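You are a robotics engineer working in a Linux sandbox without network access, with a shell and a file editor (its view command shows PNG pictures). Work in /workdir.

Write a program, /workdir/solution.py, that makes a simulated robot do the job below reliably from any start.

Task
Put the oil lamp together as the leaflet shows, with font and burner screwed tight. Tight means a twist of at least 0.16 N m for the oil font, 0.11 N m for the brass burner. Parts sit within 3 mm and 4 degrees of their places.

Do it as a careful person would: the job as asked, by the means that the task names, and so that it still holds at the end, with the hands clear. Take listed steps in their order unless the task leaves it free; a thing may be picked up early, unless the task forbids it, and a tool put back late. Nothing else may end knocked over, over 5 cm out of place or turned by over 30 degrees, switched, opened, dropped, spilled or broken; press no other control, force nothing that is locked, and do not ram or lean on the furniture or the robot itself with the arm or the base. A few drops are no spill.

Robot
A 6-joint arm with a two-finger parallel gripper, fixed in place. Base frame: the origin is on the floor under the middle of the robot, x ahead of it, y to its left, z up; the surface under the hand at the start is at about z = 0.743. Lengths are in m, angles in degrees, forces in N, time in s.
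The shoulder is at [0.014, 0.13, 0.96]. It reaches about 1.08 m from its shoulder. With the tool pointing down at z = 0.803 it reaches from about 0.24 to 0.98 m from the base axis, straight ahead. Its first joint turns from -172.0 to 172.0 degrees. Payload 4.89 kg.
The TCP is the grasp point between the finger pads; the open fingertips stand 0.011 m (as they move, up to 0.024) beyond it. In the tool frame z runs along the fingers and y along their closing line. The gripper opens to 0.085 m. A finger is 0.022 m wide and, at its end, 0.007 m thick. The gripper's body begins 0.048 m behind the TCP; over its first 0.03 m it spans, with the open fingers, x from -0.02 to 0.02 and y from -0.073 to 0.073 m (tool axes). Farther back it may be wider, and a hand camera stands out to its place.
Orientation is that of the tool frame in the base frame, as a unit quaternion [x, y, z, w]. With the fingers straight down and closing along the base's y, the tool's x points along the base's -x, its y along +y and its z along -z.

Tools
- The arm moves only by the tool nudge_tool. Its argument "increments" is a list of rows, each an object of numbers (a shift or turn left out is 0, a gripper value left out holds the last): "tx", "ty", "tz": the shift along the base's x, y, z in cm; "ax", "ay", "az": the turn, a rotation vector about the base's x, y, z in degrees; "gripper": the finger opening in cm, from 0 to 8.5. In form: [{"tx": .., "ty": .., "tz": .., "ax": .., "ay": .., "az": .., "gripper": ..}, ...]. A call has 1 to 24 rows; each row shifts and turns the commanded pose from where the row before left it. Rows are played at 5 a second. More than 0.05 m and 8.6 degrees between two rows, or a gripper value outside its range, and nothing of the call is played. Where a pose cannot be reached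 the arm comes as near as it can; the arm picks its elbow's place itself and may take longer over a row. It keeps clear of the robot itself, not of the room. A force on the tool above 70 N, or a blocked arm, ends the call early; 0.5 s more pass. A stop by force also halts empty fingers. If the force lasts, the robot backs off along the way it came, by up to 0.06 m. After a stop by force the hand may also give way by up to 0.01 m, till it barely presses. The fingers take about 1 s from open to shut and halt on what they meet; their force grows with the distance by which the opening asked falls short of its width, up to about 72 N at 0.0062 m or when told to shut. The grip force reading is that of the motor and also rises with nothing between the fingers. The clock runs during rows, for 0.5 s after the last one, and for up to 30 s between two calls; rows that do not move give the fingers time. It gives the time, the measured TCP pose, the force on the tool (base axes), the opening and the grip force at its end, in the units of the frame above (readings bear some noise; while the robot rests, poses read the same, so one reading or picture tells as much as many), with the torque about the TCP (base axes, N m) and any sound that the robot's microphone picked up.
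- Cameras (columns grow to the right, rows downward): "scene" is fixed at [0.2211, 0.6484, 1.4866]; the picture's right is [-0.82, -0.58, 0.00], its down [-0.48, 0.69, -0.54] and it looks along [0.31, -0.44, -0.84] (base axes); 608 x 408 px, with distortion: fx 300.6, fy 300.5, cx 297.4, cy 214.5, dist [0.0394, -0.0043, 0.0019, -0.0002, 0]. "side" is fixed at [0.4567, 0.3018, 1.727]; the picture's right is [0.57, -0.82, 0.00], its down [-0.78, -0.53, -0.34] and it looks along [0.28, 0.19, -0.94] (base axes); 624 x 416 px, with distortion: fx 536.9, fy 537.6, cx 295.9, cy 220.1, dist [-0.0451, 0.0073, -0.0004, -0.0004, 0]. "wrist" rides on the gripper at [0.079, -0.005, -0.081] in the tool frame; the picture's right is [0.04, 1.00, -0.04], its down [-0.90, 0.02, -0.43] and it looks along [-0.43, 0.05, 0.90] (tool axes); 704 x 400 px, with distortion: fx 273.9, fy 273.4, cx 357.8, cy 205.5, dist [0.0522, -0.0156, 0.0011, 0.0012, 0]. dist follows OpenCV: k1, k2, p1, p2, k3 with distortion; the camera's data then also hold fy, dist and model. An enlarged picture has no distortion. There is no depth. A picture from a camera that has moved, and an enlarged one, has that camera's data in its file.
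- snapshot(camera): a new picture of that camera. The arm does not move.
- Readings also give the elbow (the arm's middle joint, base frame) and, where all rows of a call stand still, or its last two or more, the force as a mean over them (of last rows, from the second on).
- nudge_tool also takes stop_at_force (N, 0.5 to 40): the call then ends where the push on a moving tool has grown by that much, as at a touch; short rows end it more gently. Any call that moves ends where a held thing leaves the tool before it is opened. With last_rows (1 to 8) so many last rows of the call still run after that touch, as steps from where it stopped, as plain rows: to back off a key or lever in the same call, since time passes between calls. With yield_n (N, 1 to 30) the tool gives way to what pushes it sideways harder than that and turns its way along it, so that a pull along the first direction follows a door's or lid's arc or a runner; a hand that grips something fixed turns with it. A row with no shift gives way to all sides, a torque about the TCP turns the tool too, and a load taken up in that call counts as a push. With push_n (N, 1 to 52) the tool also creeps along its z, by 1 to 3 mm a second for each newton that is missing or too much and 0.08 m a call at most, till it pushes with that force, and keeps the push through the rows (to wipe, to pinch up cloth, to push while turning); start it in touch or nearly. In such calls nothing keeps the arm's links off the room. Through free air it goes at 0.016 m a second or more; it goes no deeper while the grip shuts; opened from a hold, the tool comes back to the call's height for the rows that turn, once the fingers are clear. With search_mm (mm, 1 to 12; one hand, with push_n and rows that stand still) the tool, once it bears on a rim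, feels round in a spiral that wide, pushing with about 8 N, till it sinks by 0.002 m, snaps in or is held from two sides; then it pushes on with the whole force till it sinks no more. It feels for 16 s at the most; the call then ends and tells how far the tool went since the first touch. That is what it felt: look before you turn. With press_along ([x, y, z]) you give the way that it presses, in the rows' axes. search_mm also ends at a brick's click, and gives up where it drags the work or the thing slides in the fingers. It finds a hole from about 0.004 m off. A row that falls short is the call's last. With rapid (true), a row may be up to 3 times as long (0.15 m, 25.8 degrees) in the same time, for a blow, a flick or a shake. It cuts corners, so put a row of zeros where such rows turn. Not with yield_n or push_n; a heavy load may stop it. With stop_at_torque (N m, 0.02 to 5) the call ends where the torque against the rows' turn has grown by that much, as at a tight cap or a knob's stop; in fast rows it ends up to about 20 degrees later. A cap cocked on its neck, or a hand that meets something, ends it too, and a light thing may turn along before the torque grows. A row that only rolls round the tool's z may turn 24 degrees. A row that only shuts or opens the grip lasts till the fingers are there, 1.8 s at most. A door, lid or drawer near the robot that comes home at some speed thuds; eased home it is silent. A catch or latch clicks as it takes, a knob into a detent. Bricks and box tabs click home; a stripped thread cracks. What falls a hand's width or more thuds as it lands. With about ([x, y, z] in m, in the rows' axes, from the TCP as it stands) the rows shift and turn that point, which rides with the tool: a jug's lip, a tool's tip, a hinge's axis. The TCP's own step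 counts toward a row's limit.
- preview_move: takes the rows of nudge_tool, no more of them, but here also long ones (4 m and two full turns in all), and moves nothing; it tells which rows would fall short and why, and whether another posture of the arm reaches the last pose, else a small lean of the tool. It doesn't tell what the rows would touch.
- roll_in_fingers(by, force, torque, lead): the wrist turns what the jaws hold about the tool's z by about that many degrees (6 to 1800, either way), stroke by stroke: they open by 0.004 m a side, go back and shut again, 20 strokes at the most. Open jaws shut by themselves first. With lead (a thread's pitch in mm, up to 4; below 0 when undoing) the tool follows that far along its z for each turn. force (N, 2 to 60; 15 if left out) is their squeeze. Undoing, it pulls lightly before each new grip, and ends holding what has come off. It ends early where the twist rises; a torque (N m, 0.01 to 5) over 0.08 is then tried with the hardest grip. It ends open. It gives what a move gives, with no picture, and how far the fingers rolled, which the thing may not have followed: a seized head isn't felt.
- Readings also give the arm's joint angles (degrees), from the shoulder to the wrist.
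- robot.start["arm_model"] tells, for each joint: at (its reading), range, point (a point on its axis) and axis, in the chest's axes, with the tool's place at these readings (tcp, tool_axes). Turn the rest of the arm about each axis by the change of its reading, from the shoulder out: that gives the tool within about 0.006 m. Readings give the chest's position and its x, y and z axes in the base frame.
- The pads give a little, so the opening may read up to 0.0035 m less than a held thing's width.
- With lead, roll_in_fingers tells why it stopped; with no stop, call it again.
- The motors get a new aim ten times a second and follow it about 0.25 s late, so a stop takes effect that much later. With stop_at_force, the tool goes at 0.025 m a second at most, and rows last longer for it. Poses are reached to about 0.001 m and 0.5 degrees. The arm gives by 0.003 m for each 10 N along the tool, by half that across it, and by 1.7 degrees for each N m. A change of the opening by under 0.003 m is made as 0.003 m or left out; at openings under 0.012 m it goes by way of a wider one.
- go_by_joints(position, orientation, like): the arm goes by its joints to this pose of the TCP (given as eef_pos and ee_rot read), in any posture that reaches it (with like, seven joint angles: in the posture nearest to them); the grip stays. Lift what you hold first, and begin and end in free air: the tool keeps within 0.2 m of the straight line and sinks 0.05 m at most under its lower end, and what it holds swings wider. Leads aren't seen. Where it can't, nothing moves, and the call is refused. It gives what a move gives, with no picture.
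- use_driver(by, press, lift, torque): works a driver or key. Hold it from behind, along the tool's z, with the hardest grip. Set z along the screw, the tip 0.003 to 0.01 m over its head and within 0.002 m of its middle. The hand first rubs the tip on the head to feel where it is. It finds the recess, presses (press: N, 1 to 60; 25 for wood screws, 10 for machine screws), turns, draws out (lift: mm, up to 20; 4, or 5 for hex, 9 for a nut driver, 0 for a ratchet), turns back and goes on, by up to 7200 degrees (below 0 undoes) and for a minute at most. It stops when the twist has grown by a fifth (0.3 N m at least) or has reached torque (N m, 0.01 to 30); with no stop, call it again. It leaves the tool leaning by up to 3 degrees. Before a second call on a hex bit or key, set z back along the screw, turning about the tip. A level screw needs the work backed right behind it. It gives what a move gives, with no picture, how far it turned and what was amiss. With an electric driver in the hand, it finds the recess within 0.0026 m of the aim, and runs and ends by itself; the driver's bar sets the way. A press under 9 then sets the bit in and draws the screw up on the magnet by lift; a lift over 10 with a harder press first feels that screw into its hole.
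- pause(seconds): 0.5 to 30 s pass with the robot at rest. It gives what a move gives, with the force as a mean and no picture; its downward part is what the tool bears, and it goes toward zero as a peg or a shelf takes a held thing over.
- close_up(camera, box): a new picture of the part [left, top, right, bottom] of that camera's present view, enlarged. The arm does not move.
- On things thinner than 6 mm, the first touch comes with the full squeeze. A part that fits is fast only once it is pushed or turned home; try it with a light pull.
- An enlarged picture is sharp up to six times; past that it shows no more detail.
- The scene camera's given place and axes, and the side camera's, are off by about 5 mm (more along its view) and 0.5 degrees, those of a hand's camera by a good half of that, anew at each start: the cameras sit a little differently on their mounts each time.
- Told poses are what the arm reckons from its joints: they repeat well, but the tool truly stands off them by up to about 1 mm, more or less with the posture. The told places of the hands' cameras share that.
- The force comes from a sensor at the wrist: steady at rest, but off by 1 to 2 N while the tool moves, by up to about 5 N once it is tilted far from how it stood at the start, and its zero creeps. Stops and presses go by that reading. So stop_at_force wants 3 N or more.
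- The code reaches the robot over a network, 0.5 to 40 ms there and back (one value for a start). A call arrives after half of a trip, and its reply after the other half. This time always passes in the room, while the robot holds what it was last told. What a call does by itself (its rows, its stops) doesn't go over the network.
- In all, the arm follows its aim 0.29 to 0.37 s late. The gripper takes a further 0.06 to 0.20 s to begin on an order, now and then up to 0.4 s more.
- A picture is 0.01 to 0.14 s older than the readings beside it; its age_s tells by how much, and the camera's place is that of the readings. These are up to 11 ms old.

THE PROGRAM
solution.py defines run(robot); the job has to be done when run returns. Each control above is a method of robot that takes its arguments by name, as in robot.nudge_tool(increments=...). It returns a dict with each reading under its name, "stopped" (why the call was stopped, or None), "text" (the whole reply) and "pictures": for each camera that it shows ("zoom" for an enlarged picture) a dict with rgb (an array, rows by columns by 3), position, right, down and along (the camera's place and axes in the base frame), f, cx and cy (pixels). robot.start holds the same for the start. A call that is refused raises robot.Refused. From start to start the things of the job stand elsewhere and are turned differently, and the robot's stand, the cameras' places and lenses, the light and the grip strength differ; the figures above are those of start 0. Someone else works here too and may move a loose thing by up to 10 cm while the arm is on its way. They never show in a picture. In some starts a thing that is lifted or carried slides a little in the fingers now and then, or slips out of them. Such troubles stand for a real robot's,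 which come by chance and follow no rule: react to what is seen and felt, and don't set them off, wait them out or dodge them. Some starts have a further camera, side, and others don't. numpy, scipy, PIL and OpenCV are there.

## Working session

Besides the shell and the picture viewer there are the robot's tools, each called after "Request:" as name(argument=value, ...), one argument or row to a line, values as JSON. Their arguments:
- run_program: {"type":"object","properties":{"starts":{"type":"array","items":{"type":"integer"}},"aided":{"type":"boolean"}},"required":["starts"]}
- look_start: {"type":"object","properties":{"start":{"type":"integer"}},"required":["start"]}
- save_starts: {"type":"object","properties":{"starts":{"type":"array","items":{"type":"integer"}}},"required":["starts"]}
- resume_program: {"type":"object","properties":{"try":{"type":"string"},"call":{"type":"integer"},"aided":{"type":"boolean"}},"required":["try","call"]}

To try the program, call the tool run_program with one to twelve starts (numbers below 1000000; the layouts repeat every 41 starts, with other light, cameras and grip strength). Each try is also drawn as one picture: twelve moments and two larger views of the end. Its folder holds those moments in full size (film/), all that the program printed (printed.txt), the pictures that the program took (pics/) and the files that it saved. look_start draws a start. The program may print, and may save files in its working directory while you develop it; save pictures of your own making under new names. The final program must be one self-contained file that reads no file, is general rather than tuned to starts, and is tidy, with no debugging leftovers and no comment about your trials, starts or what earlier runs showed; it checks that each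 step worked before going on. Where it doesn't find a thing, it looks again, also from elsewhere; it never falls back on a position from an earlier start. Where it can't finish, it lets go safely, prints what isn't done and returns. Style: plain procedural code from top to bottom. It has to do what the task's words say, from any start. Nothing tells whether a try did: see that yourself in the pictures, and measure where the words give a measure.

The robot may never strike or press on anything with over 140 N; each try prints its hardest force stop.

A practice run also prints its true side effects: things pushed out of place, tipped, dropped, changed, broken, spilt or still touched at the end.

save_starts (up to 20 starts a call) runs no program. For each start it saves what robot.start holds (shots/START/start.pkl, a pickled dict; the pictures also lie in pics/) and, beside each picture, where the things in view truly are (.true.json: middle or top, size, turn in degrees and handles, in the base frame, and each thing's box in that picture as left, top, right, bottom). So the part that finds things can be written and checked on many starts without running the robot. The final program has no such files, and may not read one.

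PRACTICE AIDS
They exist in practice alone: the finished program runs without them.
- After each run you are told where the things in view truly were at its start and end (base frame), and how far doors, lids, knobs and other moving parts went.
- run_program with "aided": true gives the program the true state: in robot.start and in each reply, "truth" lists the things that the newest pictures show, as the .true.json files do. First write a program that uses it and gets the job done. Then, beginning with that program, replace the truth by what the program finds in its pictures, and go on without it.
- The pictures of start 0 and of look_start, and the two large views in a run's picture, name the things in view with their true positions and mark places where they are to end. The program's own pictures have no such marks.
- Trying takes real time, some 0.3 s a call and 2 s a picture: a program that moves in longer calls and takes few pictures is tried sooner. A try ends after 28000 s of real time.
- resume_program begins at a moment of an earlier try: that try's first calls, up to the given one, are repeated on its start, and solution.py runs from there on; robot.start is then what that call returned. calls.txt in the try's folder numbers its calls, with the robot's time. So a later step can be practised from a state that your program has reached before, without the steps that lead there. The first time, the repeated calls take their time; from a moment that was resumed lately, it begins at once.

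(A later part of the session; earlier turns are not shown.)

View /tmp/a.png

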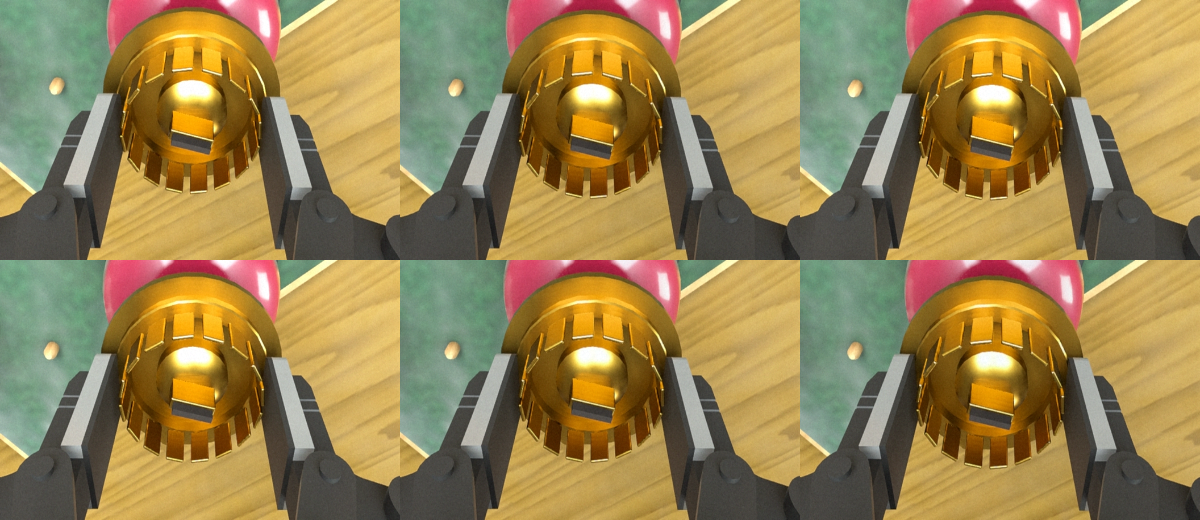

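View /tmp/sheet.png

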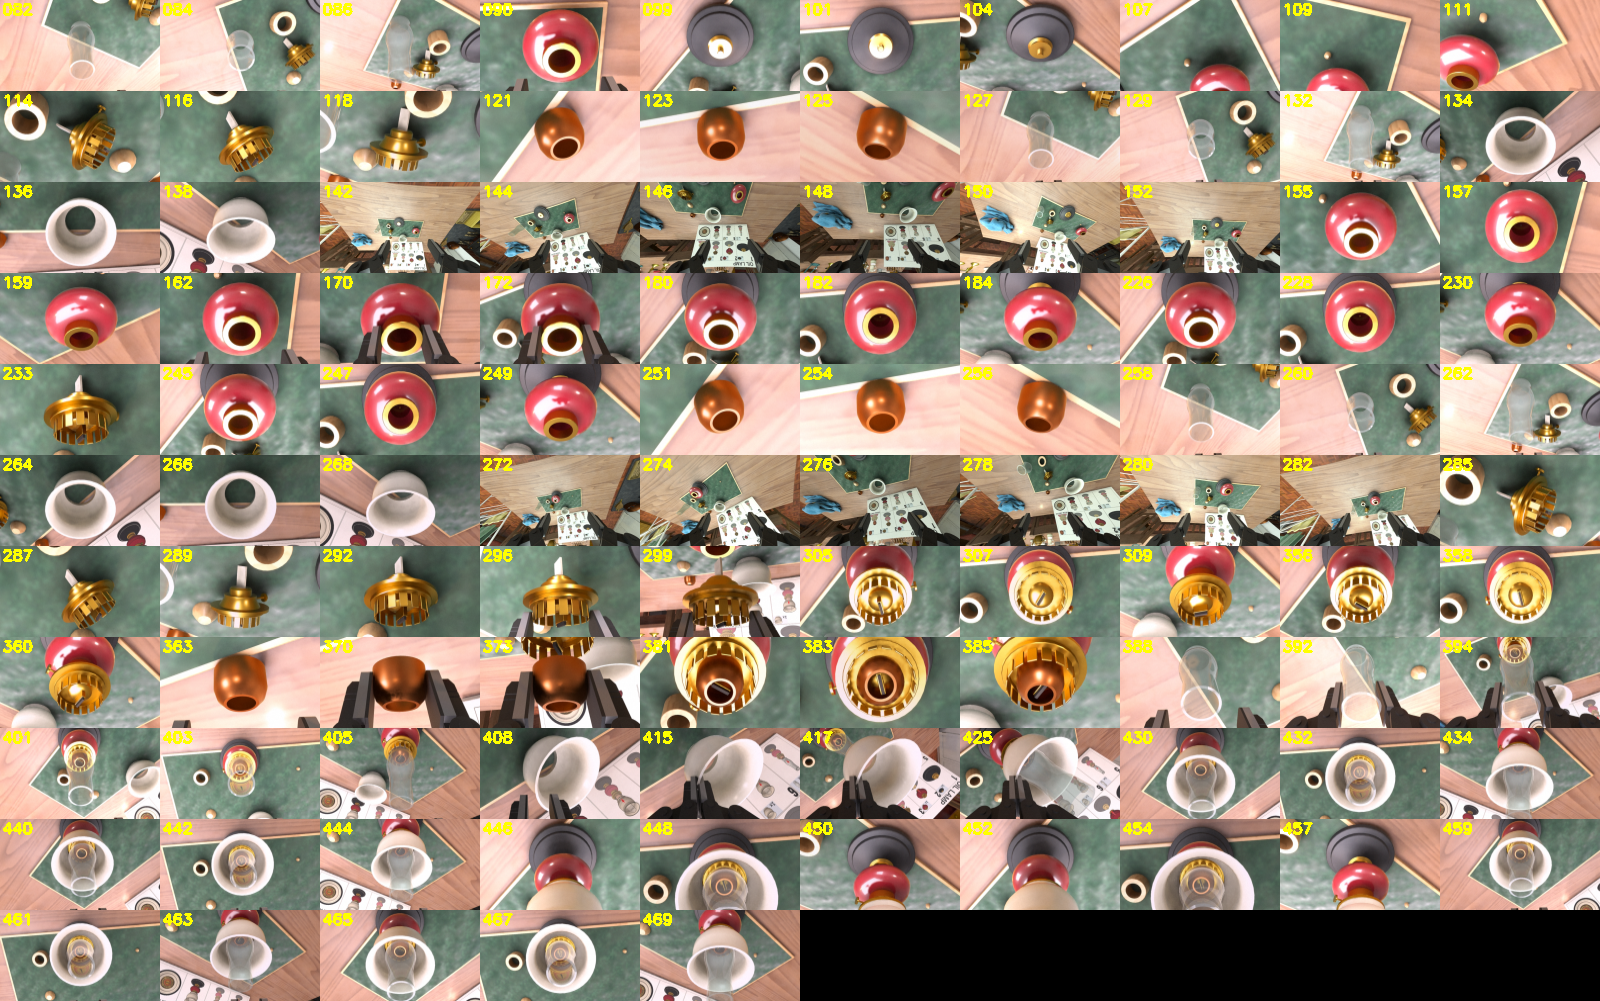

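```bash
cd /workdir && ls src && wc -l src/* && cat src/a_head* && cat dev/ed.py
```

```text
a_head.py
b_geom.py
c_arm.py
d_cam.py
e_fit.py
f_find.py
g_move.py
h_look.py
i_plan.py
j_work.py
   90 src/a_head.py
  210 src/b_geom.py
   89 src/c_arm.py
   82 src/d_cam.py
  114 src/e_fit.py
  242 src/f_find.py
  101 src/g_move.py
  134 src/h_look.py
  120 src/i_plan.py
  263 src/j_work.py
 1445 total
"""Put the oil lamp together: foot, font, burner, flame dome, chimney, shade.

Every part is a solid of revolution. Its pose is found by laying its outline over the edges in
pictures from the wrist camera. Grasps and paths are checked against the same shapes.
Poses are 4 x 4 matrices in the base frame, in metres; a part's origin is the middle of its underside.
"""
import contextlib
import itertools
from functools import lru_cache

import cv2
import numpy as np
from scipy.spatial.transform import Rotation

MM = 0.001
UP = np.array([0.0, 0.0, 1.0])
TOLD_TABLE_HEIGHT = 0.743
BOARD_THICKNESS = 0.008
BOARD_RIM = 0.006
FELT_SIZE = np.array([0.488, 0.248])
LEAFLET_WIDTH = 0.44
LEAFLET_HEIGHT = 0.28
HALF_PAD = 0.011
ARM_RADIUS = 0.05
ROLL_LIMIT = 168
OVER_LOOSE_PARTS = 0.14  # height over the board that clears every loose part
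STAND_OFF = 0.045  # length of the straight way into a grasp and out of it
LIFT = 0.035  # how far a part is raised before it is carried
HOVER = 0.005  # how far over the board a part may be let go
RELEASE = 0.009  # how far the fingers open to let go
SHUT = 0.0003  # opening below which the fingers hold nothing
SHORTFALL = 0.002  # how far over its place a part may touch down
LEVEL = 1.5  # how many degrees the foot may lean

# Half sections (radius, height) in mm at full size: out along the underside, up the outside, down the inside.
SECTIONS = {
    "foot": [(0, 0), (57.9, 0), (57.9, 8.2), (56, 10), (50, 10), (48.5, 15.2), (45, 17), (30, 20), (18, 26),
             (20.1, 29), (16.3, 32.2), (18.1, 37), (4.6, 37), (4.6, 48.8), (0, 48.8)],
    "font": [(0, 12), (5, 12), (5, 0), (18, 0), (18, 12), (31, 18), (40.2, 27.4), (43, 36), (40.4, 45.2), (31, 51.3),
             (18.9, 55), (18.9, 66.6), (13, 66.6), (13, 51.4), (38, 36), (16, 15), (0, 15)],
    "burner": [(0, 0), (5, 0), (5, 22), (10.5, 22), (12.3, 24), (12.3, 30.2), (18, 30.2), (18, 34), (23, 42.5),
               (33.2, 42.5), (33.2, 45.6), (27.5, 45.6), (27.5, 49.5), (23.9, 49.5), (23.9, 61.4), (22.9, 61.4),
               (22.9, 45.6), (12.8, 45.6), (12.8, 50.4), (0, 53)],
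    "dome": [(13.8, 0), (16.5, 0), (16.5, 12.5), (14.7, 19), (10.6, 23.5), (8.7, 23.5), (12.1, 18.7), (13.8, 12)],
    "chimney": [(19.1, 0), (21.6, 0), (21.6, 17), (24.7, 29), (26, 40), (24.8, 52.4), (20.1, 70.5), (18.2, 90),
                (18.1, 126), (15.5, 126), (15.8, 90), (17.7, 70.5), (22.2, 52), (23.7, 40), (22.1, 28.5), (19.1, 16.5)],
    "shade": [(28.5, 0), (31.7, 0), (31.7, 8.6), (40, 15.9), (46.1, 29.7), (46.4, 40.7), (44.8, 51.8), (43.3, 61.4),
              (45.9, 70.2), (51.3, 76.6), (48, 76.6), (42.6, 69.7), (40.1, 61), (41.5, 52), (43.2, 40.7),
              (42.9, 30), (36.8, 16), (28.5, 8.2)],
    "knob": [(18, 31), (39.5, 31), (39.5, 41.5), (18, 41.5)],
    "cup": [(12.7, 0), (21.2, 0), (21.2, 33), (12.7, 33)],
    "post": [(0, 0), (17, 0), (17, 4), (8.6, 16.3), (0, 16.3)],
    "pin": [(0, 0), (5, 0), (5, 10), (0, 10)],
}
# The wooden rests that are built into the board, in mm from its middle.
RESTS = {"cup": (-60, -136, 0), "post": (70, -131, 0), "pin": (-60, 150, 0)}
# How far from an outline its edge is sought, in mm, round by round of a fit.
FINE_REACHES = (6, 4, 2.5, 1.5, 1.5, 1, 1, 0.7, 0.7)
ORDER = ["foot", "font", "burner", "dome", "chimney", "shade"]
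# How far a loose part may lean, with the ways that it lies most safely first.
RESTING_TILTS = {"foot": [0], "shade": [0, 180, 83, 50], "font": [0, 51, 132, 180], "burner": [55, 120, 180, 37, 0],
                 "dome": [0, 92, 180, 20], "chimney": [0, 95, 180]}
# The share of a part's outline that must lie on edges in close-ups for the part to count as found.
LEAST_SHARE = {"foot": 0.25, "font": 0.45, "burner": 0.4, "dome": 0.5, "chimney": 0.22, "shade": 0.37}
# Bands to grip a part across: radius and height of the band's edge in mm, and the side of that edge the pads are on.
BANDS = {
    "foot": [(18.1, 30.2, 1)],
    "font": [(18.9, 56.5, 1), (18, 10.5, -1)],
    "burner": [(26.3, 51, 1), (12.3, 29, -1)],
    "dome": [(16.5, 6, 1), (16.5, 2.5, 1), (16.5, 15, -1)],
    "chimney": [(18.3, 96, 1), (26, 27, 1), (21.6, 16, -1)],
    "shade": [(31.7, 7.5, -1)],
}
# What each part goes on, and heights over that in mm: where it sits, where it is let go and where it begins to enter.
SEATS = {"font": ("foot", 37, 40.8, 49), "burner": ("font", 36.2, 40, 67), "dome": ("burner", 45.3, 60, 63),
         "chimney": ("burner", 45.3, 45.3, 69), "shade": ("burner", 45.3, 45.3, 172)}
# How far over its seat a part may be, in mm, before it is screwed down and in the end.
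ON_THREAD, SEATED = 7.5, 1.8
SCREWED = ["font", "burner"]
# The twist in N m at which a part counts as tight: what the task asks, and a margin for the sensor.
TIGHT_TWIST = 0.26
STROKE_SINK = 0.0013  # how far one stroke of the wrist takes a part down its thread, at the most
MOST_STOPOVERS = 3
ATTEMPTS = 10

state = {}


class Mishap(Exception):
    """A step did not go as planned."""
import re,glob
def setf(name,new):
    for f in sorted(glob.glob('/workdir/src/*.py')):
        s=open(f).read(); m=re.search(r'^def '+name+r'\(.*?(?=^\n\n(?:def |@|# --)|\Z)',s,re.S|re.M)
        if m:
            if new.strip(): s=s[:m.start()]+new.strip('\n')+'\n'+s[m.end():]
            else: s=s[:m.start()].rstrip('\n')+'\n'+s[m.end():]
            open(f,'w').write(s); return
    raise SystemExit('no def '+name)
def rep(a,b):
    hits=[f for f in sorted(glob.glob('/workdir/src/*.py')) if a in open(f).read()]
    if len(hits)!=1 or open(hits[0]).read().count(a)!=1: raise SystemExit(f'{len(hits)} files/multiple for: '+a[:70])
    s=open(hits[0]).read(); open(hits[0],'w').write(s.replace(a,b))
```

```bash
cd /workdir && cat src/j_work*
```

```text
# ---------------------------------------------------------------- handling parts

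def take(name, tool, width, opening):
    """Pick a part up with the tool at this pose, if a last look shows that it has stayed where it was."""
    state["failed_grasps"].append(tool)  # it counts as failed till the fingers have the part
    grip(opening)
    travel(tool @ motion((0, 0, -STAND_OFF)))
    pose = glance(name, state["things"][name])
    if pose is None or apart(name, pose, state["things"][name]) > 0.003:
        raise Mishap(f"the {name} is not where it was")
    if slide(tool, 0.005, stop_at_force=8):
        raise Mishap(f"the hand touched something on its way to the {name}")
    settle(tool)
    grip(0)
    if not max(width - 0.006, SHUT) < state["width"] < width + 0.004:
        raise Mishap(f"the fingers did not close on the {name} as planned")
    state["failed_grasps"].pop()
    state["held"] = {name: inverse(state["tool"]) @ state["things"].pop(name)}
    slide(shifted(state["tool"], UP * LIFT), 0.008)


def check_hold(name):
    """Measure how the part lies in the fingers now."""
    pose = glance(name, state["tool"] @ state["held"][name])
    if pose is None:
        raise Mishap(f"the {name} has shifted in the fingers")
    state["held"][name] = inverse(state["tool"]) @ pose


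def holding_at(name, target):
    """The tool pose, nearest to the present one, at which the held part is at the target."""
    now = state["tool"] @ state["held"][name]
    return frame(target[:3, 3], target[:3, 2], now[:3, 0]) @ inverse(state["held"][name])


def let_go(name):
    """Rise till the fingers have room to open, if they bear on something; then open them a little and draw back."""
    def room(rise):
        tool = shifted(state["tool"], UP * rise)
        return min(clearance(tool, state["width"] + more, spare=0) for more in np.arange(0, RELEASE, MM))

    rise = next((rise for rise in np.arange(0, 0.012, 0.0005) if room(rise) > 0.001), 0)
    log("  rise", name, rise, round(room(0), 4))
    if rise:
        slide(shifted(state["tool"], UP * rise), 0.002)
    state["things"][name] = state["tool"] @ state["held"].pop(name)
    grip(state["width"] + RELEASE)
    slide(state["tool"] @ motion((0, 0, -STAND_OFF)), 0.008)


def set_down(name, target, rise, slack):
    """Bring the held part over the target by rise, lower it till it touches down within slack of there, and let go."""
    def miss():
        return (state["tool"] @ state["held"][name] - target)[:3, 3]

    def lower_to(height, step):
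        return slide(holding_at(name, shifted(target, UP * height)), step, 0, stop_at_force=5)

    check_hold(name)
    tool = best_tool(name, target, state["held"][name], state["width"], state["width"] + RELEASE, rise)[1]
    if tool is None:
        raise Mishap(f"the {name} cannot be set down as it is held")
    travel(shifted(tool, UP * rise))
    for _ in range(5):
        check_hold(name)
        settle(holding_at(name, shifted(target, UP * miss()[2])))
        if not (lower_to(min(miss()[2], 0.012), 0.005) or lower_to(-0.016, 0.0012)):
            raise Mishap(f"there is nothing under the {name}")
        if miss()[2] > slack:
            check_hold(name)
        log("down", name, _, "%.4f" % miss()[2], miss()[:2])
        if miss()[2] > slack and np.hypot(*miss()[:2]) < 0.002:
            nudge([{}] * 5, push_n=6, search_mm=3, press_along=[0, 0, -1])
        if miss()[2] <= slack:
            return let_go(name)
        slide(shifted(state["tool"], UP * 0.005))
    raise Mishap(f"the {name} does not go down to its place")


def move_part(name, target, rise):
    """Take a part to the target. Where no one grasp does that, set it down handier first and take it anew."""
    for _ in range(MOST_STOPOVERS + 1):
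        choices = picks(name, state["things"][name])
        pick = best_pick(name, choices, target, rise)
        log("plan", name, len(choices), pick and ("pitch %.0f lean %.0f roll %.0f" % (angle(pick[0][:3, 2], -state["things"][name][:3, 2]), angle(pick[0][:3, 2], -UP), roll_of(pick[0])), pick[1:]), keep("plan", []))
        if pick:
            take(name, *pick)
            return set_down(name, target, rise, SHORTFALL)
        stopover, pick = best_stopover(name, choices, target, rise)
        log("stage", name, round(tilt(stopover)), middle(name, stopover), round(bearing(stopover[:3, 2])))
        take(name, *pick)
        set_down(name, stopover, LIFT, 2 * SHORTFALL)
        if not locate(name):
            raise Mishap(f"the {name} did not stay where it was set down")
    raise Mishap(f"no grasp takes the {name} to its place")


def screw_tight(name):
    """Turn a part that sits on its thread, stroke by stroke, till the wrist feels the twist that makes it tight."""
    radius, edge, _ = BANDS[name][0]
    width = 2 * radius * MM * state["scale"]
    start = tool_pose(on_axis(state["things"][name], edge + 0.5) + UP * fingertip(width), -UP, -160)
    grip(width + 0.014)
    travel(shifted(start, UP * STAND_OFF))
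    if slide(start, 0.005, stop_at_force=8):
        raise Mishap(f"the hand touched something on its way to the {name}")
    snug = tight = False
    for _ in range(8):
        grip(0)
        height = state["tool"][2, 3]
        if snug:
            # The push grows with each small turn, so that the foot does not turn along on the felt.
            tight = any(nudge([{"az": -1.5}, {}, {}], push_n=4 + 0.3 * step)["wrist_torque"][2] > TIGHT_TWIST
                        for step in range(60))
        snug = not tight and nudge([{"az": -12.5}] * 24, push_n=4, stop_at_torque=0.1)["stopped"]
        # The next grip follows the part down its thread, so that the pads keep their full hold on it.
        start = shifted(start, -UP * np.clip(height - state["tool"][2, 3], 0, STROKE_SINK))
        grip(width + 0.014)
        if tight:
            return slide(shifted(state["tool"], UP * STAND_OFF))
        nudge([{"tz": 0.3}] + [{"az": (roll_of(state["tool"]) + 160) / 16}] * 16 + [{}])
        settle(start)
    raise Mishap(f"the {name} does not come tight")


# ---------------------------------------------------------------- the job

def over_seat(name):
    """How far a part is over or under its seat, in mm; infinite if it is aside of it or crooked."""
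    pose = state["things"][name]
    *aside, height = to_part(seat_of(name), middle(name, pose)) - UP * extent(name)[0]
    log("over seat", name, np.round(aside, 1), "%.1f %.1f" % (height, tilt(pose)))
    return abs(height) if np.hypot(*aside) < 2.8 and tilt(pose) < 3.5 else np.inf


def site_foot():
    """Leave the foot where it is if the lamp can be built there, else set it at the nearest place where it can."""
    foot = state["things"]["foot"]
    if not good_lamp_site(foot):
        spots = sorted(board_spots("foot"), key=lambda spot: np.linalg.norm(spot - foot[:3, 3]))
        site = next((spot for spot in spots if good_lamp_site(frame(spot + heading(bearing(spot)) * 0.005))), None)
        if site is None:
            raise Mishap("there is no free place to build the lamp")
        move_part("foot", frame(site), LIFT)
        if not (locate("foot") and good_lamp_site(state["things"]["foot"])):
            raise Mishap("the foot does not stand well")


def add_part(name):
    """Put a part on the lamp, screw it tight if it has a thread, and check that it sits right."""
    base, seat, release, entry = SEATS[name]
    things, size = state["things"], MM * state["scale"]
    if over_seat(name) > (ON_THREAD if name in SCREWED else SEATED):
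        move_part(name, shifted(seat_of(name), UP * (release - seat) * size), (entry - release) * size + 0.014)
        if name == "dome":
            things[name] = seat_of(name)
        if not locate(name) or over_seat(name) > ON_THREAD:
            raise Mishap(f"the {name} did not stay on the {base}")
    if name in SCREWED:
        screw_tight(name)
        before = things[name]
        if not locate(name):
            raise Mishap(f"the {name} is not to be seen on the {base}")
        for lower in state["done"]:
            things[lower] = shifted(things[lower], (things[name] - before)[:3, 3] * [1, 1, 0])
    if over_seat(name) > SEATED:
        raise Mishap(f"the {name} does not sit right on the {base}")


def free_hand():
    """Set down on the board whatever is still held, open the fingers and draw the hand back."""
    nudge([{}] * 5)
    for name in list(state["held"]):
        if state["width"] > SHUT:
            set_aside(name)
        else:
            del state["held"][name]
    grip(state["width"] + RELEASE)
    way_out = [state["tool"] @ motion((0, 0, -back)) for back in np.linspace(0, STAND_OFF, 5)]
    slide(max(way_out, key=lambda tool: min(clearance(tool, state["width"], spare=0), 0.03)), 0.008)


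def set_aside(name):
    """Lower the held part at a free place, or else where it is, till it touches down, and let go."""
    for stopover in stopovers(name):
        tool = best_tool(name, stopover, state["held"][name], state["width"], state["width"] + RELEASE, LIFT)[1]
        if tool is not None and route(shifted(tool, UP * LIFT)):
            travel(shifted(tool, UP * LIFT))
            break
    slide(shifted(state["tool"], UP * (state["board"][2, 3] - state["tool"][2, 3])), 0.003, 0, stop_at_force=5)
    let_go(name)


def still_right(name):
    """Look whether a part of the lamp is still as it should be."""
    return locate(name) and (tilt(state["things"][name]) < LEVEL if name == "foot" else over_seat(name) < SEATED)


def find_lamp():
    """Find the half-built lamp again, by its foot."""
    things = state["things"]
    if not ("foot" in things and locate("foot")):
        things.pop("foot", None)
        find("foot", survey())
    if not ("foot" in things and locate("foot")):
        raise Mishap("the lamp is nowhere to be seen")


def take_stock():
    """After a mishap, look again at the lamp and at every loose part, and forget what is gone."""
    things, done = state["things"], state["done"]
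    if done and not ("foot" in things and still_right(done[-1])):
        find_lamp()
        while done and not still_right(done[-1]):
            if done[-1] in SCREWED:
                raise Mishap(f"the {done[-1]} is no longer as it was screwed on")
            done.pop()
    for name in ORDER[len(done):]:
        if name in things and not locate(name):
            del things[name]


def build_lamp(pictures):
    if "board" not in state:
        state["board"] = find_board(pictures)
        # Till the leaflet is seen, it counts as a wall all along the back of the board.
        state["leaflet"] = state["board"] @ motion((0.17, 0, -BOARD_THICKNESS)), 0.6
    else:
        free_hand()
        take_stock()
    # A part that has not been seen may be in the hand's way, so it is sought again before the work goes on.
    for _ in range(3 if state["surveys"] < ATTEMPTS else 1):
        if any(name not in state["things"] for name in ORDER):
            find_missing()
    for name in ORDER[len(state["done"]):]:
        if name not in state["things"]:
            raise Mishap(f"the {name} is nowhere to be seen")
        if name == "foot":
            site_foot()
        else:
            add_part(name)
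        state["done"].append(name)


def run(robot):
    state.clear()
    state.update(robot=robot, scale=1.0, mount_error=np.zeros(6), calibrated=False, things={}, held={}, done=[],
                 surveys=0, failed_grasps=[])
    read_arm(robot.start)
    for _ in range(ATTEMPTS):
        try:
            build_lamp(robot.start["pictures"])
            print("The lamp is put together.")
            return
        except (Mishap, robot.Refused) as mishap:
            print(f"Stopped, since {mishap}")
            log("MISHAP", mishap, keep("mishap", []))
    with contextlib.suppress(Mishap, robot.Refused):
        if "board" in state:
            free_hand()
    print("Not done:", ", ".join(ORDER[len(state["done"]):]))
```

```bash
cd /workdir && cat src/h_look* src/i_plan*
```

```text
# ---------------------------------------------------------------- looking

def find_board(pictures):
    """Look from high up toward where the first pictures show green felt, then to both sides, till the board shows."""
    hints = sorted((felt_patch(make_view(picture, camera == "wrist")) for camera, picture in pictures.items()),
                   key=lambda patch: patch[0])
    places = [board[:3, 3] for misfit, board in hints if misfit < 0.4]
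    ahead = bearing(pictures["wrist"]["position"])
    places += [heading(ahead + turn) * 0.8 + UP * TOLD_TABLE_HEIGHT for turn in (0, 35, -35)]
    slide(within_reach(shifted(state["tool"], UP * (TOLD_TABLE_HEIGHT + 0.34 - state["tool"][2, 3]))), 0.04)
    for place in places:
        for _ in range(2):
            play(between(state["tool"], within_reach(viewpoint(place, 0.56, bearing(place), 62))), 2)
            misfit, board = felt_patch(snapshot())
            log("board", misfit, place, None if board is None else board[:3, 3])
            if misfit > 0.3:
                break
            if misfit < 0.2 and np.linalg.norm(board[:3, 3] - place) < 0.1:
                return board
            place = board[:3, 3]
    raise Mishap("the parts board is nowhere to be seen")


def survey():
    """Pictures of the board and the table round it from six places, which are other ones each time."""
    centre, views = state["board"][:3, 3], []
    ahead = bearing(centre) + (0, 8, -8, 20, -20)[state["surveys"] % 5]
    state["surveys"] += 1
    cameras = [(-0.36, 0.05, 0.5, 0, 65), (-0.17, 0.2, 0.4, -20, 64), (-0.04, 0.1, 0.38, 0, 61),
               (-0.04, -0.12, 0.38, 0, 61), (-0.17, -0.22, 0.4, 20, 64), (-0.3, -0.12, 0.44, 0, 69)]
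    for *place, azimuth, elevation in cameras:
        tool = within_reach(viewpoint(apply(frame(centre, UP, heading(ahead)), place), 0, ahead + azimuth, elevation))
        travel(tool if clearance(tool, 0.085) > 0.02 else within_reach(shifted(tool, UP * 0.07)))
        if state["width"] < 0.08:
            grip(0.085)
        views.append(snapshot())
    return views


def close_ups(name, directions, nearest=0.21):
    """Close-ups of a thing from about these azimuths and elevations, with the hand over all loose parts."""
    point, views = middle(name, state["things"][name]), []
    options = sorted(itertools.product(np.arange(nearest, 0.52, 0.03), (0, -8, 8, -16, -24), (0, -70, 70, -140, 140)),
                     key=lambda option: option[0] / 0.05 + abs(option[1]) / 8 + abs(option[2]) / 50)
    for azimuth, elevation in directions:
        for distance, steeper, spin in options:
            tool = viewpoint(point, distance, bearing(point - state["shoulder"]) + azimuth, elevation + steeper, spin)
            height = apply(tool, hand_points(round(state["width"] / MM)))[:, 2].min() - state["board"][2, 3]
            if height > OVER_LOOSE_PARTS and clearance(tool, state["width"]) > 0.04 and route(tool):
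                travel(tool)
                views.append(close_up(point[None], extent(name)[1] * MM + 0.01))
                break
    return views


def calibrate():
    """Find the parts' size and the error of the wrist camera's mount from near and far close-ups all round the foot."""
    views = close_ups("foot", [(-100, 64), (0, 64), (100, 64)])
    views += close_ups("foot", [(70, 65), (0, 45), (-50, 60)], 0.42)
    before = state["scale"], state["mount_error"]
    foot, share = fit("foot", state["things"]["foot"], views, (8, 6, *FINE_REACHES), calibrate=True)
    log("calibrate", round(share, 2), state["scale"], state["mount_error"], foot[:3, 3], len(views))
    if share < LEAST_SHARE["foot"]:
        state["scale"], state["mount_error"] = before
        return False
    state["calibrated"] = True
    grip(0.05)
    for roll in 120, 0, -120:
        tool = tool_pose(on_axis(foot, 115), -UP, roll)
        if clearance(tool, state["width"]) > 0.02:
            travel(tool)
            views.append(close_up(part_points("foot", foot), 0.008))
    state["things"]["foot"] = fit("foot", foot, views, FINE_REACHES[2:], calibrate=True)[0]
    log("calibrate", state["scale"], state["mount_error"], state["things"]["foot"][:3, 3], len(views), keep("foot", views))
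    return True


def locate(name):
    """Measure a part's pose from close-ups, anew if they show it lying otherwise. Tells whether it was found."""
    things = state["things"]
    for _ in range(2):
        views = close_ups(name, [(-45, 60), (0, 78), (45, 48)])
        pose, share = best_fit(name, things[name], views)
        log("locate", name, round(share, 2), middle(name, pose), "tilt %.1f" % tilt(pose), "moved %.4f" % moved(name, pose, state["things"][name]), len(views), keep(name, views))
        if share > LEAST_SHARE[name]:
            note_pose(name, pose)
            return True
        pose = search_near(name, middle(name, things[name]), views)
        if pose is None:
            break
        note_pose(name, pose)
    return False


def find(name, views):
    """Search the pictures for a part, and check the likely places from close by, last of all its place on the lamp."""
    on_lamp = [seat_of(name)] if name in SEATS and SEATS[name][0] in state["things"] else []
    for pose in itertools.chain(search(name, views), on_lamp):
        note_pose(name, pose)
        if locate(name) if state["calibrated"] else calibrate():
            return
        del state["things"][name]


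def measure_room(views, scales):
    measure_board(views, scales)
    state["leaflet"] = find_leaflet(views)
    state["things"].update(find_rests(views))
    log("room", state["board"][:3, 3], bearing(state["board"][:3, 0]), state["leaflet"][0][:3, 3], state["leaflet"][1])


def find_missing():
    """Look over the table for all parts whose place is not known. The foot comes first, as the gauge for the camera."""
    views = survey()
    log("survey", keep("survey", views))
    if not state["calibrated"]:
        measure_room(views, np.arange(0.88, 1.08, 0.004))
        find("foot", views)
        if "foot" not in state["things"]:
            raise Mishap("the foot is nowhere to be seen")
    measure_room(views, [state["scale"]])
    for name in RESTING_TILTS:
        if name not in state["things"]:
            find(name, views)


def glance(name, guess):
    """A part's pose from one close-up where the hand is, or None if it is not near the guess."""
    view = close_up(part_points(name, guess), 0.01)
    pose, share = best_fit(name, guess, [view], stiffness=0.3, margin=0.08)
    log("glance", name, round(share, 2), "moved %.4f" % moved(name, pose, guess), (inverse(state["tool"]) @ pose)[:3, 2:].T.ravel(), keep(name, [view]))
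    return pose if share > 0.75 * LEAST_SHARE[name] else None


# ---------------------------------------------------------------- choosing grasps

def holds(name):
    """Ways to hold a part, as (cost, the part's pose in the tool frame, width, opening on the way there)."""
    grasps = []
    if name == "shade":
        for flip, pitch in itertools.product((90, -90), (0, -20, 20, -40, 40)):
            pad = motion(np.array([45.9, 0, 70.5]) * MM * state["scale"], (0, 206, 0))
            grasps.append((abs(pitch) / 20 - 3, pad @ motion(turn=(0, 0, flip)) @ motion(turn=(0, pitch, 0)), 0.004))
    for (rank, (radius, edge, side)), pitch in itertools.product(enumerate(BANDS[name]), range(-180, 180, 10)):
        sine, cosine = np.sin(np.radians(pitch)), np.cos(np.radians(pitch))
        height = edge * MM * state["scale"] + side * HALF_PAD * (abs(sine) + abs(cosine))
        # The pads stay a little short on the dome, which is so slim that they would reach past it to the table.
        pad = motion((0.004 * sine * (name == "dome"), 0, height), (0, 180 + pitch, 0))
        if name != "dome" or rank > 0 or abs(pitch) <= 10:
            grasps.append((rank + abs(pitch) / 50, pad, 2 * radius * MM * state["scale"]))
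    found = []
    for cost, pad, width in grasps:
        in_hand = motion((0, 0, fingertip(width) - HALF_PAD)) @ inverse(pad)
        if min(part_distance(name, in_hand, hand_points(round(width / MM) + gap)).min() for gap in (5, 16)) > 0.0003:
            found += [(cost, in_hand, width, width + 0.016), (cost + 0.5, in_hand, width, width + 0.008)]
    return found


def failures_like(tool):
    """How many grasps from about this tool pose have failed."""
    return sum(np.linalg.norm((tool - other)[:3, 3]) < 0.02 and abs(tool - other).max() < 0.3
               for other in state["failed_grasps"])


def best_tool(name, pose, in_hand, width, opening, rise):
    """The best tool pose, with its cost, to take or leave a part at this pose and to raise it from there."""
    best = np.inf, None
    for turn in range(0, 360, 10):
        tool = pose @ motion(turn=(0, 0, turn)) @ inverse(in_hand)
        lean = angle(tool[:3, 2], -UP)
        cost = (lean / 70) ** 2 + abs(roll_of(tool)) / 400 - 0.3 * tool[:2, 2] @ unit(tool[:2, 3])
        if lean < 105 and cost < best[0] and clearance(tool, width, name) > 0:
            way = [tool @ motion((0, 0, -back)) for back in np.linspace(0, STAND_OFF, 5)]
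            way += [shifted(tool, UP * rise * share) for share in (0.3, 0.6, 1)]
            room = min(clearance(step, opening, name) for step in way)
            cost += max(0, 0.008 - room) / 0.008 + failures_like(tool)
            if room > 0.0015 and cost < best[0]:
                best = cost, tool
    return best


def picks(name, pose):
    """All ways to take a part that lies at this pose, as (cost, tool pose, hold), best first."""
    found = []
    for cost, *hold in holds(name):
        more, tool = best_tool(name, pose, *hold, LIFT)
        if tool is not None:
            found.append((cost + more, tool, hold))
    return sorted(found, key=lambda pick: pick[0])


def best_pick(name, choices, target, rise):
    """Of these ways to take a part, the best with which it can also be set down at the target, or None."""
    best = np.inf, None
    for cost, tool, (in_hand, width, opening) in choices:
        if cost - 0.3 < best[0]:
            cost += best_tool(name, target, in_hand, width, width + RELEASE, rise)[0]
            if cost < best[0]:
                best = cost, (tool, width, opening)
    return best[1]


def board_spots(name):
    """Places on the board where a part has room to stand, the roomiest and handiest first."""
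    spots = plane_grid(state["board"], (-0.12, 0.12), (-0.24, 0.24), 0.01).reshape(-1, 3)
    radius = max(SECTIONS[name])[0] * MM * state["scale"]
    column = spots + UP * np.arange(0.005, 0.12, 0.01)[:, None, None]
    room = np.min([part_distance(*thing, column).min(0) for thing in other_things(name)], 0) - radius
    inside = -off_board(spots) - radius
    merit = np.minimum(room, 0.04) + np.minimum(inside, 0.02) - 0.2 * abs(how_far_out(spots) - 0.62)
    return [spots[i] for i in np.argsort(-merit) if min(room[i], inside[i]) > 0.005]


def stopovers(name):
    """Poses just over the board from which a part can be lowered and left for a while, the safest first."""
    spots = []
    for spot in board_spots(name):
        if len(spots) < 5 and all(np.linalg.norm(spot - other) > 0.05 for other in spots):
            spots.append(spot)
    for lean, spot in itertools.product(RESTING_TILTS[name], spots):
        for azimuth in (135, 225, 180, 45, 315, 90, 270) if lean % 180 else (0,):
            pose = resting_pose(name, spot + UP * HOVER, lean, bearing(spot) + azimuth)
            points = part_points(name, pose)
            room = min(part_distance(*thing, points).min() for thing in other_things(name))
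            if room > 0.005 and off_board(points).max() < 0:
                yield pose


def best_stopover(name, choices, target, rise):
    """The first stopover of the shortest chain of grasps that leads to the target, and how to take the part there."""
    def works(hold, pose, height=LIFT):
        return best_tool(name, pose, *hold[1:], height)[1] is not None

    onward = [hold for hold in holds(name) if choices and works(hold, target, rise)]
    for _ in range(MOST_STOPOVERS):
        leading = []
        for stopover in stopovers(name):
            if any(works(hold, shifted(stopover, -UP * (HOVER + MM))) for hold in onward):
                pick = best_pick(name, choices, stopover, LIFT)
                if pick:
                    return stopover, pick
                leading.append(stopover)
        onward = [hold for hold in holds(name) if any(works(hold, stopover) for stopover in leading)]
    raise Mishap(f"the hand cannot get at the {name}")


def good_lamp_site(foot):
    """Whether the foot stands level, away from the board's edge, with room for the font and for the hand to turn."""
    tools = [tool_pose(on_axis(foot, height), -UP, roll) for height in (118, 150, 215) for roll in range(-160, 161, 80)]
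    return (tilt(foot) < LEVEL and abs(off_board(foot[:3, 3])) > 0.025
            and all(clearance(tool, 0.055, "foot", 0.02) > 0.005 for tool in tools)
            and free_space(part_points("font", frame(on_axis(foot, SEATS["font"][1]))), "foot").min() > 0.005)
```

```bash
cd /workdir && cat src/f_find*
```

```text
# ---------------------------------------------------------------- finding things

def plane_grid(origin, forward, sideways, step):
    """Points of a level plane, in rows along the x axis of origin and columns along its y axis."""
    x, y = np.meshgrid(np.arange(*forward, step), np.arange(*sideways, step), indexing="ij")
    return apply(origin, np.stack([x, y, 0 * x], -1))


def plane_colours(views, grid):
    """Log colours of the grid's points in each view, masked where the view does not show them."""
    layers = []
    for view in views:
        pixels = project(view, grid)
        layers.append(np.ma.array(np.log(sample(view["rgb"], pixels) + 10.0),
                                  mask=np.repeat(~in_sight(view, pixels)[..., None], 3, -1)))
    return np.ma.stack(layers)


def felt_patch(view):
    """The green patch most like the board: how far its size is off, and its frame with x away from the robot."""
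    grid = plane_grid(motion(UP * (TOLD_TABLE_HEIGHT + BOARD_THICKNESS)), (-0.6, 1.3), (-1.3, 1.3), 0.005)
    red, green, blue = plane_colours([view], grid)[0].filled(0).transpose(2, 0, 1)
    greenness = np.minimum(green - red, 2 * green - red - blue - 0.05) * (green > blue - 0.08)
    best = np.inf, None
    for least in 0.02, 0.05, 0.1, 0.16, 0.23:
        felt = cv2.morphologyEx(cv2.medianBlur(np.uint8(greenness > least), 3), cv2.MORPH_OPEN, np.ones((3, 3)))
        _, labels, stats, _ = cv2.connectedComponentsWithStats(cv2.morphologyEx(felt, cv2.MORPH_CLOSE, np.ones((5, 5))))
        for label in np.flatnonzero(stats[1:, 4] > 200) + 1:
            centre, size, turn = cv2.minAreaRect(np.float32(grid[labels == label][:, :2]))
            cover = stats[label, 4] * 0.005 ** 2 / np.prod(size)
            misfit = abs(np.sort(size)[::-1] / FELT_SIZE - 0.97).max() + max(0, 0.6 - cover)
            forward = heading(turn + 90 * (size[0] > size[1]))
            if misfit < best[0] and np.hypot(*centre) < 1.05:
                best = misfit, frame([*centre, grid[0, 0, 2]], UP, forward * np.sign(forward[:2] @ centre))
    return best


def measure_board(views, scales):
    """The board's height, at which the views agree best, then its frame and scale from the rim of its felt."""
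    def agreement(rise):
        grid = plane_grid(shifted(state["board"], UP * rise), (-0.15, 0.15), (-0.27, 0.27), 0.002)
        red = plane_colours(views, grid)[..., 0]
        detail = np.array([layer - cv2.GaussianBlur(layer, (0, 0), 3) for layer in red.data]).clip(0, 0.3) * ~red.mask
        return np.sum(detail.sum(0) ** 2 - (detail ** 2).sum(0))

    board = shifted(state["board"], UP * max(np.arange(-0.03, 0.03, 0.001), key=agreement))
    fits = []
    for turn in np.arange(-8, 8.1, 0.5):
        turned = board @ motion(turn=(0, 0, turn))
        colours = np.ma.median(plane_colours(views, plane_grid(turned, (-0.2, 0.2), (-0.32, 0.32), 0.002)), 0).filled(0)
        wood = cv2.GaussianBlur(1.3 * colours[..., 0] - colours[..., 1], (0, 0), 1)
        across = np.gradient(wood, axis=0)[:, 50:270].clip(-0.08, 0.08).mean(1)
        along = np.gradient(wood, axis=1)[45:155].clip(-0.08, 0.08).mean(0)
        for scale in scales:
            length, depth = np.rint(FELT_SIZE * scale / 0.002).astype(int)
            rows, columns = across[depth:] - across[:-depth], along[length:] - along[:-length]
            centre = (rows.argmax() + depth / 2) * 0.002 - 0.2, (columns.argmax() + length / 2) * 0.002 - 0.32, 0
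            fits.append((rows.max() + columns.max(), turned @ motion(centre), scale))
    _, state["board"], state["scale"] = max(fits, key=lambda entry: entry[0])


def blue_mask(view):
    """Where the picture shows something blue, which no part of the lamp is."""
    red, green, blue = np.log(cv2.blur(view["rgb"], (5, 5)) + 10.0).transpose(2, 0, 1)
    mask = cv2.erode(((blue > red + 0.35) & (blue > green)).astype(np.uint8), np.ones((5, 5)))
    return cv2.dilate(mask, np.ones((21, 21))) > 0


def brass_map(view):
    """How yellow and how glittering the picture is at each pixel, from 0 to 1."""
    _, green, blue = np.log(cv2.blur(view["rgb"], (3, 3)) + 10.0).transpose(2, 0, 1)
    light = tones(view)[..., 0]
    glitter = cv2.blur(abs(light - cv2.medianBlur(light, 5)), (7, 7))
    return np.interp(green - blue, (0.15, 0.4), (0, 1)) * np.interp(glitter, (0.012, 0.032), (0, 1))


def find_leaflet(views):
    """The frame at the middle of the leaflet's front edge, and half its width."""
    def warmth(grid):
        colours = np.ma.median(plane_colours(views, grid), 0)
        return colours[..., 0] - colours[..., 2]

    table = shifted(state["board"], -UP * BOARD_THICKNESS)
    wood = np.ma.median(warmth(plane_grid(table, (-0.3, -0.16), (-0.2, 0.2), 0.004)))
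    edges = [(0.8, *state["leaflet"])]
    for turn in range(-24, 25):
        origin = table @ motion(turn=(0, 0, turn))
        grid = plane_grid(origin, (0.1, 0.38), (-0.7, 0.7), 0.004)
        behind = warmth(grid).filled(wood)
        paper = np.float32((behind > -0.3) & (behind < 0.55 * wood))
        step = cv2.blur(paper[3:] + paper[2:-1] - paper[1:-2] - paper[:-3], (int(LEAFLET_WIDTH / 0.004), 1))
        edges.append((step.max(), frame(grid[1:].reshape(-1, 3)[step.argmax()], UP, origin[:3, 0]), LEAFLET_WIDTH / 2))
    return max(edges, key=lambda edge: edge[0])[1:]


def on_leaflet(points, margin):
    edge, half_width = state["leaflet"]
    behind, sideways, _ = apply(inverse(edge), points).T
    return (behind > -margin) & (abs(sideways) < half_width + margin)


def edge_maps(view):
    """How plainly an edge of each of eight directions lies near each pixel."""
    if "edges" not in view:
        image = cv2.GaussianBlur(tones(view), (0, 0), 0.8)
        down, right = np.gradient(image, axis=(0, 1))
        slopes = np.array([np.linalg.norm(right * np.cos(a) + down * np.sin(a), axis=-1)
                           for a in np.arange(8) * np.pi / 8], np.float32)
        strength = np.maximum(slopes - 1.7 * np.roll(slopes, 4, 0), 0)
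        maps = np.array([cv2.GaussianBlur(cv2.dilate(layer, np.ones((2, 2))), (0, 0), 0.8)
                         for layer in strength / (strength + 0.03)])
        view["edges"] = maps - maps.mean(0)
    return view["edges"]


def resting_pose(name, place, lean, azimuth):
    """The part leaning by so many degrees, with its middle over the place and its lowest point level with it."""
    radius, height = np.array(SECTIONS[name]).T
    sine, cosine = np.sin(np.radians(lean)), np.cos(np.radians(lean))
    axis = heading(azimuth) * sine + UP * cosine
    rise = -np.min((height - extent(name)[0]) * cosine - radius * sine)
    return frame(place + (UP * rise - axis * extent(name)[0]) * MM * state["scale"], axis)


def resting_turns(name):
    step = 10 if name == "chimney" else 20
    return [(lean, azimuth) for lean in RESTING_TILTS[name] for azimuth in range(0, 360, step if lean % 180 else 360)]


def match(name, pose, shifts, views, maps):
    """How well the part's outline meets edges in the views, for each shift of the pose."""
    total, count = np.zeros(len(shifts)), np.zeros(len(shifts))
    centre = middle(name, pose)
    for view, (edges, free) in zip(views, maps):
        moves = project(view, centre + shifts)
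        if in_sight(view, moves).any():
            _, pixels, normals = seen_outline(name, pose, dict(view, free=np.full((1, 1), True)), 5.0)
            direction = np.rint(np.arctan2(normals[:, 1], normals[:, 0]) / np.pi * 8).astype(int) % 8
            at = np.rint(pixels + (moves - project(view, centre))[:, None]).astype(int)
            index = at[..., 1].clip(0, free.shape[0] - 1) * free.shape[1] + at[..., 0].clip(0, free.shape[1] - 1)
            total += edges.take(index + direction * free.size).mean(1)
            count += free.take(index).mean(1)
    return total / (count + 0.7)


def best_shift(name, place, turn, shifts, views, maps):
    """The best match, with its pose, of the part resting so turned at these shifts from the place."""
    pose = resting_pose(name, place, *turn)
    scores = match(name, pose, shifts, views, maps) * ~on_leaflet(place + shifts, 0.015)
    return scores.max(), shifted(pose, shifts[scores.argmax()])


def other_things(name):
    return [(other, pose) for other, pose in state["things"].items() if other != name]


def lies_low(name, pose):
    """Whether the part's lowest point is about at the height of the table or of the board."""
    return -BOARD_THICKNESS - 0.006 < part_points(name, pose)[:, 2].min() - state["board"][2, 3] < 0.006


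def search_maps(name, view):
    """The signs of a part in a picture, and the pixels that neither known things nor the board's rim explain."""
    y, x = (FELT_SIZE / 2 + BOARD_RIM) * state["scale"]
    corners = project(view, apply(state["board"], [(x, y, 0), (x, -y, 0), (-x, -y, 0), (-x, y, 0)]))
    taken = cv2.polylines(np.uint8(~view["free"]), [np.int32(corners)], True, 1, 7)
    for other, pose in other_things(name):
        if other not in ("chimney", "post"):
            cv2.fillConvexPoly(taken, cv2.convexHull(np.int32(project(view, part_points(other, pose)))), 1)
    free = cv2.dilate(taken, np.ones((3, 3))) == 0
    signs = edge_maps(view) + np.float32(0.25 * brass_map(view) if name == "burner" else 0)
    return signs * (free & ~blue_mask(view)), free


def search(name, views):
    """Yields likely poses of a loose part anywhere round the board, the plainest and nearest to the board first."""
    maps = [search_maps(name, view) for view in views]
    board_axes = frame((0, 0, 0), UP, state["board"][:3, 0])
    shifts = plane_grid(board_axes, (-0.03, 0.031), (-0.03, 0.031), 0.003).reshape(-1, 3)
    tiles = plane_grid(shifted(state["board"], -UP * 0.002), (-0.42, 0.31), (-0.42, 0.43), 0.06).reshape(-1, 3)
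    tiles = tiles[~on_leaflet(tiles, -0.02)]
    tiles[off_board(tiles) > 0.02, 2] -= 0.006

    def best_in(tile, turn):
        return best_shift(name, tile, turn, shifts, views, maps)

    def variety(tile):
        levels = []
        for view, (signs, free) in zip(views, maps):
            pixels = project(view, tile + UP * 0.02 + shifts * 1.6)
            column, line = pixels.astype(int).clip(0, np.array(free.shape)[::-1] - 1).T
            if free[line, column].mean() > 0.3:
                levels.append(np.sort(np.maximum(signs[:, line, column] - 0.15, 0).mean(1))[2])
        return np.median(levels) if levels else 0

    def rank(hit):
        return 0.2 * max(0, off_board(middle(name, hit[1]))) - hit[0]

    promise = np.array([(best_in(tile, (0, 0))[0], variety(tile)) for tile in tiles])
    tiles = tiles[list(dict.fromkeys(np.argsort(-promise, axis=0).ravel()))]
    found, tried = [], []
    for batch, least, quota in (tiles[:6], 0.37, 2), (tiles[6:30], 0.33, 3), (tiles[30:], 0.2, 6):
        hits, kept = [best_in(tile, turn) for tile in batch for turn in resting_turns(name)], []
        for _, pose in sorted(hits, key=rank):
            alike = sum(apart(name, pose, other) < 0.03 for other in kept)
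            if len(kept) < 10 and alike < (7 if name == "burner" else 4):
                kept.append(pose)
        for guess in kept:
            pose, share = fit(name, guess, views, (6, 5, 4, 3, 2, 2), other_things(name), stiffness=0.05)
            if lies_low(name, pose):
                found.append((match(name, pose, np.zeros((1, 3)), views, maps)[0] + 0.3 * min(share, 0.4), pose))
        for score, pose in sorted(found, key=rank):
            plain = score > least * (0.7 if name == "chimney" else 1)
            if plain and len(tried) < quota and all(moved(name, pose, other) > 0.008 for other in tried):
                log("  candidate", name, round(score, 2), middle(name, pose), round(tilt(pose)), least)
                tried.append(pose)
                yield pose


def search_near(name, point, views):
    """The pose of a loose part that lies any way round within a few cm of the point in close-ups, or None."""
    small = [shrunk(view, point) for view in views]
    maps = [search_maps(name, view) for view in small]
    shifts = plane_grid(np.eye(4), (-0.04, 0.041), (-0.04, 0.041), 0.002).reshape(-1, 3)
    place = np.array([*point[:2], state["board"][2, 3] - BOARD_THICKNESS * (off_board(point) > 0)])
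    hits = [best_shift(name, place, turn, shifts, small, maps) for turn in resting_turns(name)]
    hits.sort(key=lambda hit: -hit[0])
    fits = [fit(name, guess, views, FINE_REACHES, other_things(name)) for _, guess in hits[:8]]
    pose, share = max(fits, key=lambda entry: entry[1])
    plain = match(name, pose, np.zeros((1, 3)), small, maps)[0] > 0.12
    log("  near", name, round(share, 2), match(name, pose, np.zeros((1, 3)), small, maps)[0].round(2), lies_low(name, pose))
    return pose if plain and share > LEAST_SHARE[name] and lies_low(name, pose) else None


def find_rests(views):
    """The wooden rests that belong to the board, with the board whichever way round shows them best."""
    maps = [(edge_maps(view), view["free"]) for view in views]
    ways = [{name: frame(from_part(state["board"], sign * np.array(place))) for name, place in RESTS.items()}
            for sign in (1, -1)]
    return max(ways, key=lambda way: sum(match(*rest, np.zeros((1, 3)), views, maps)[0] for rest in way.items()))
```

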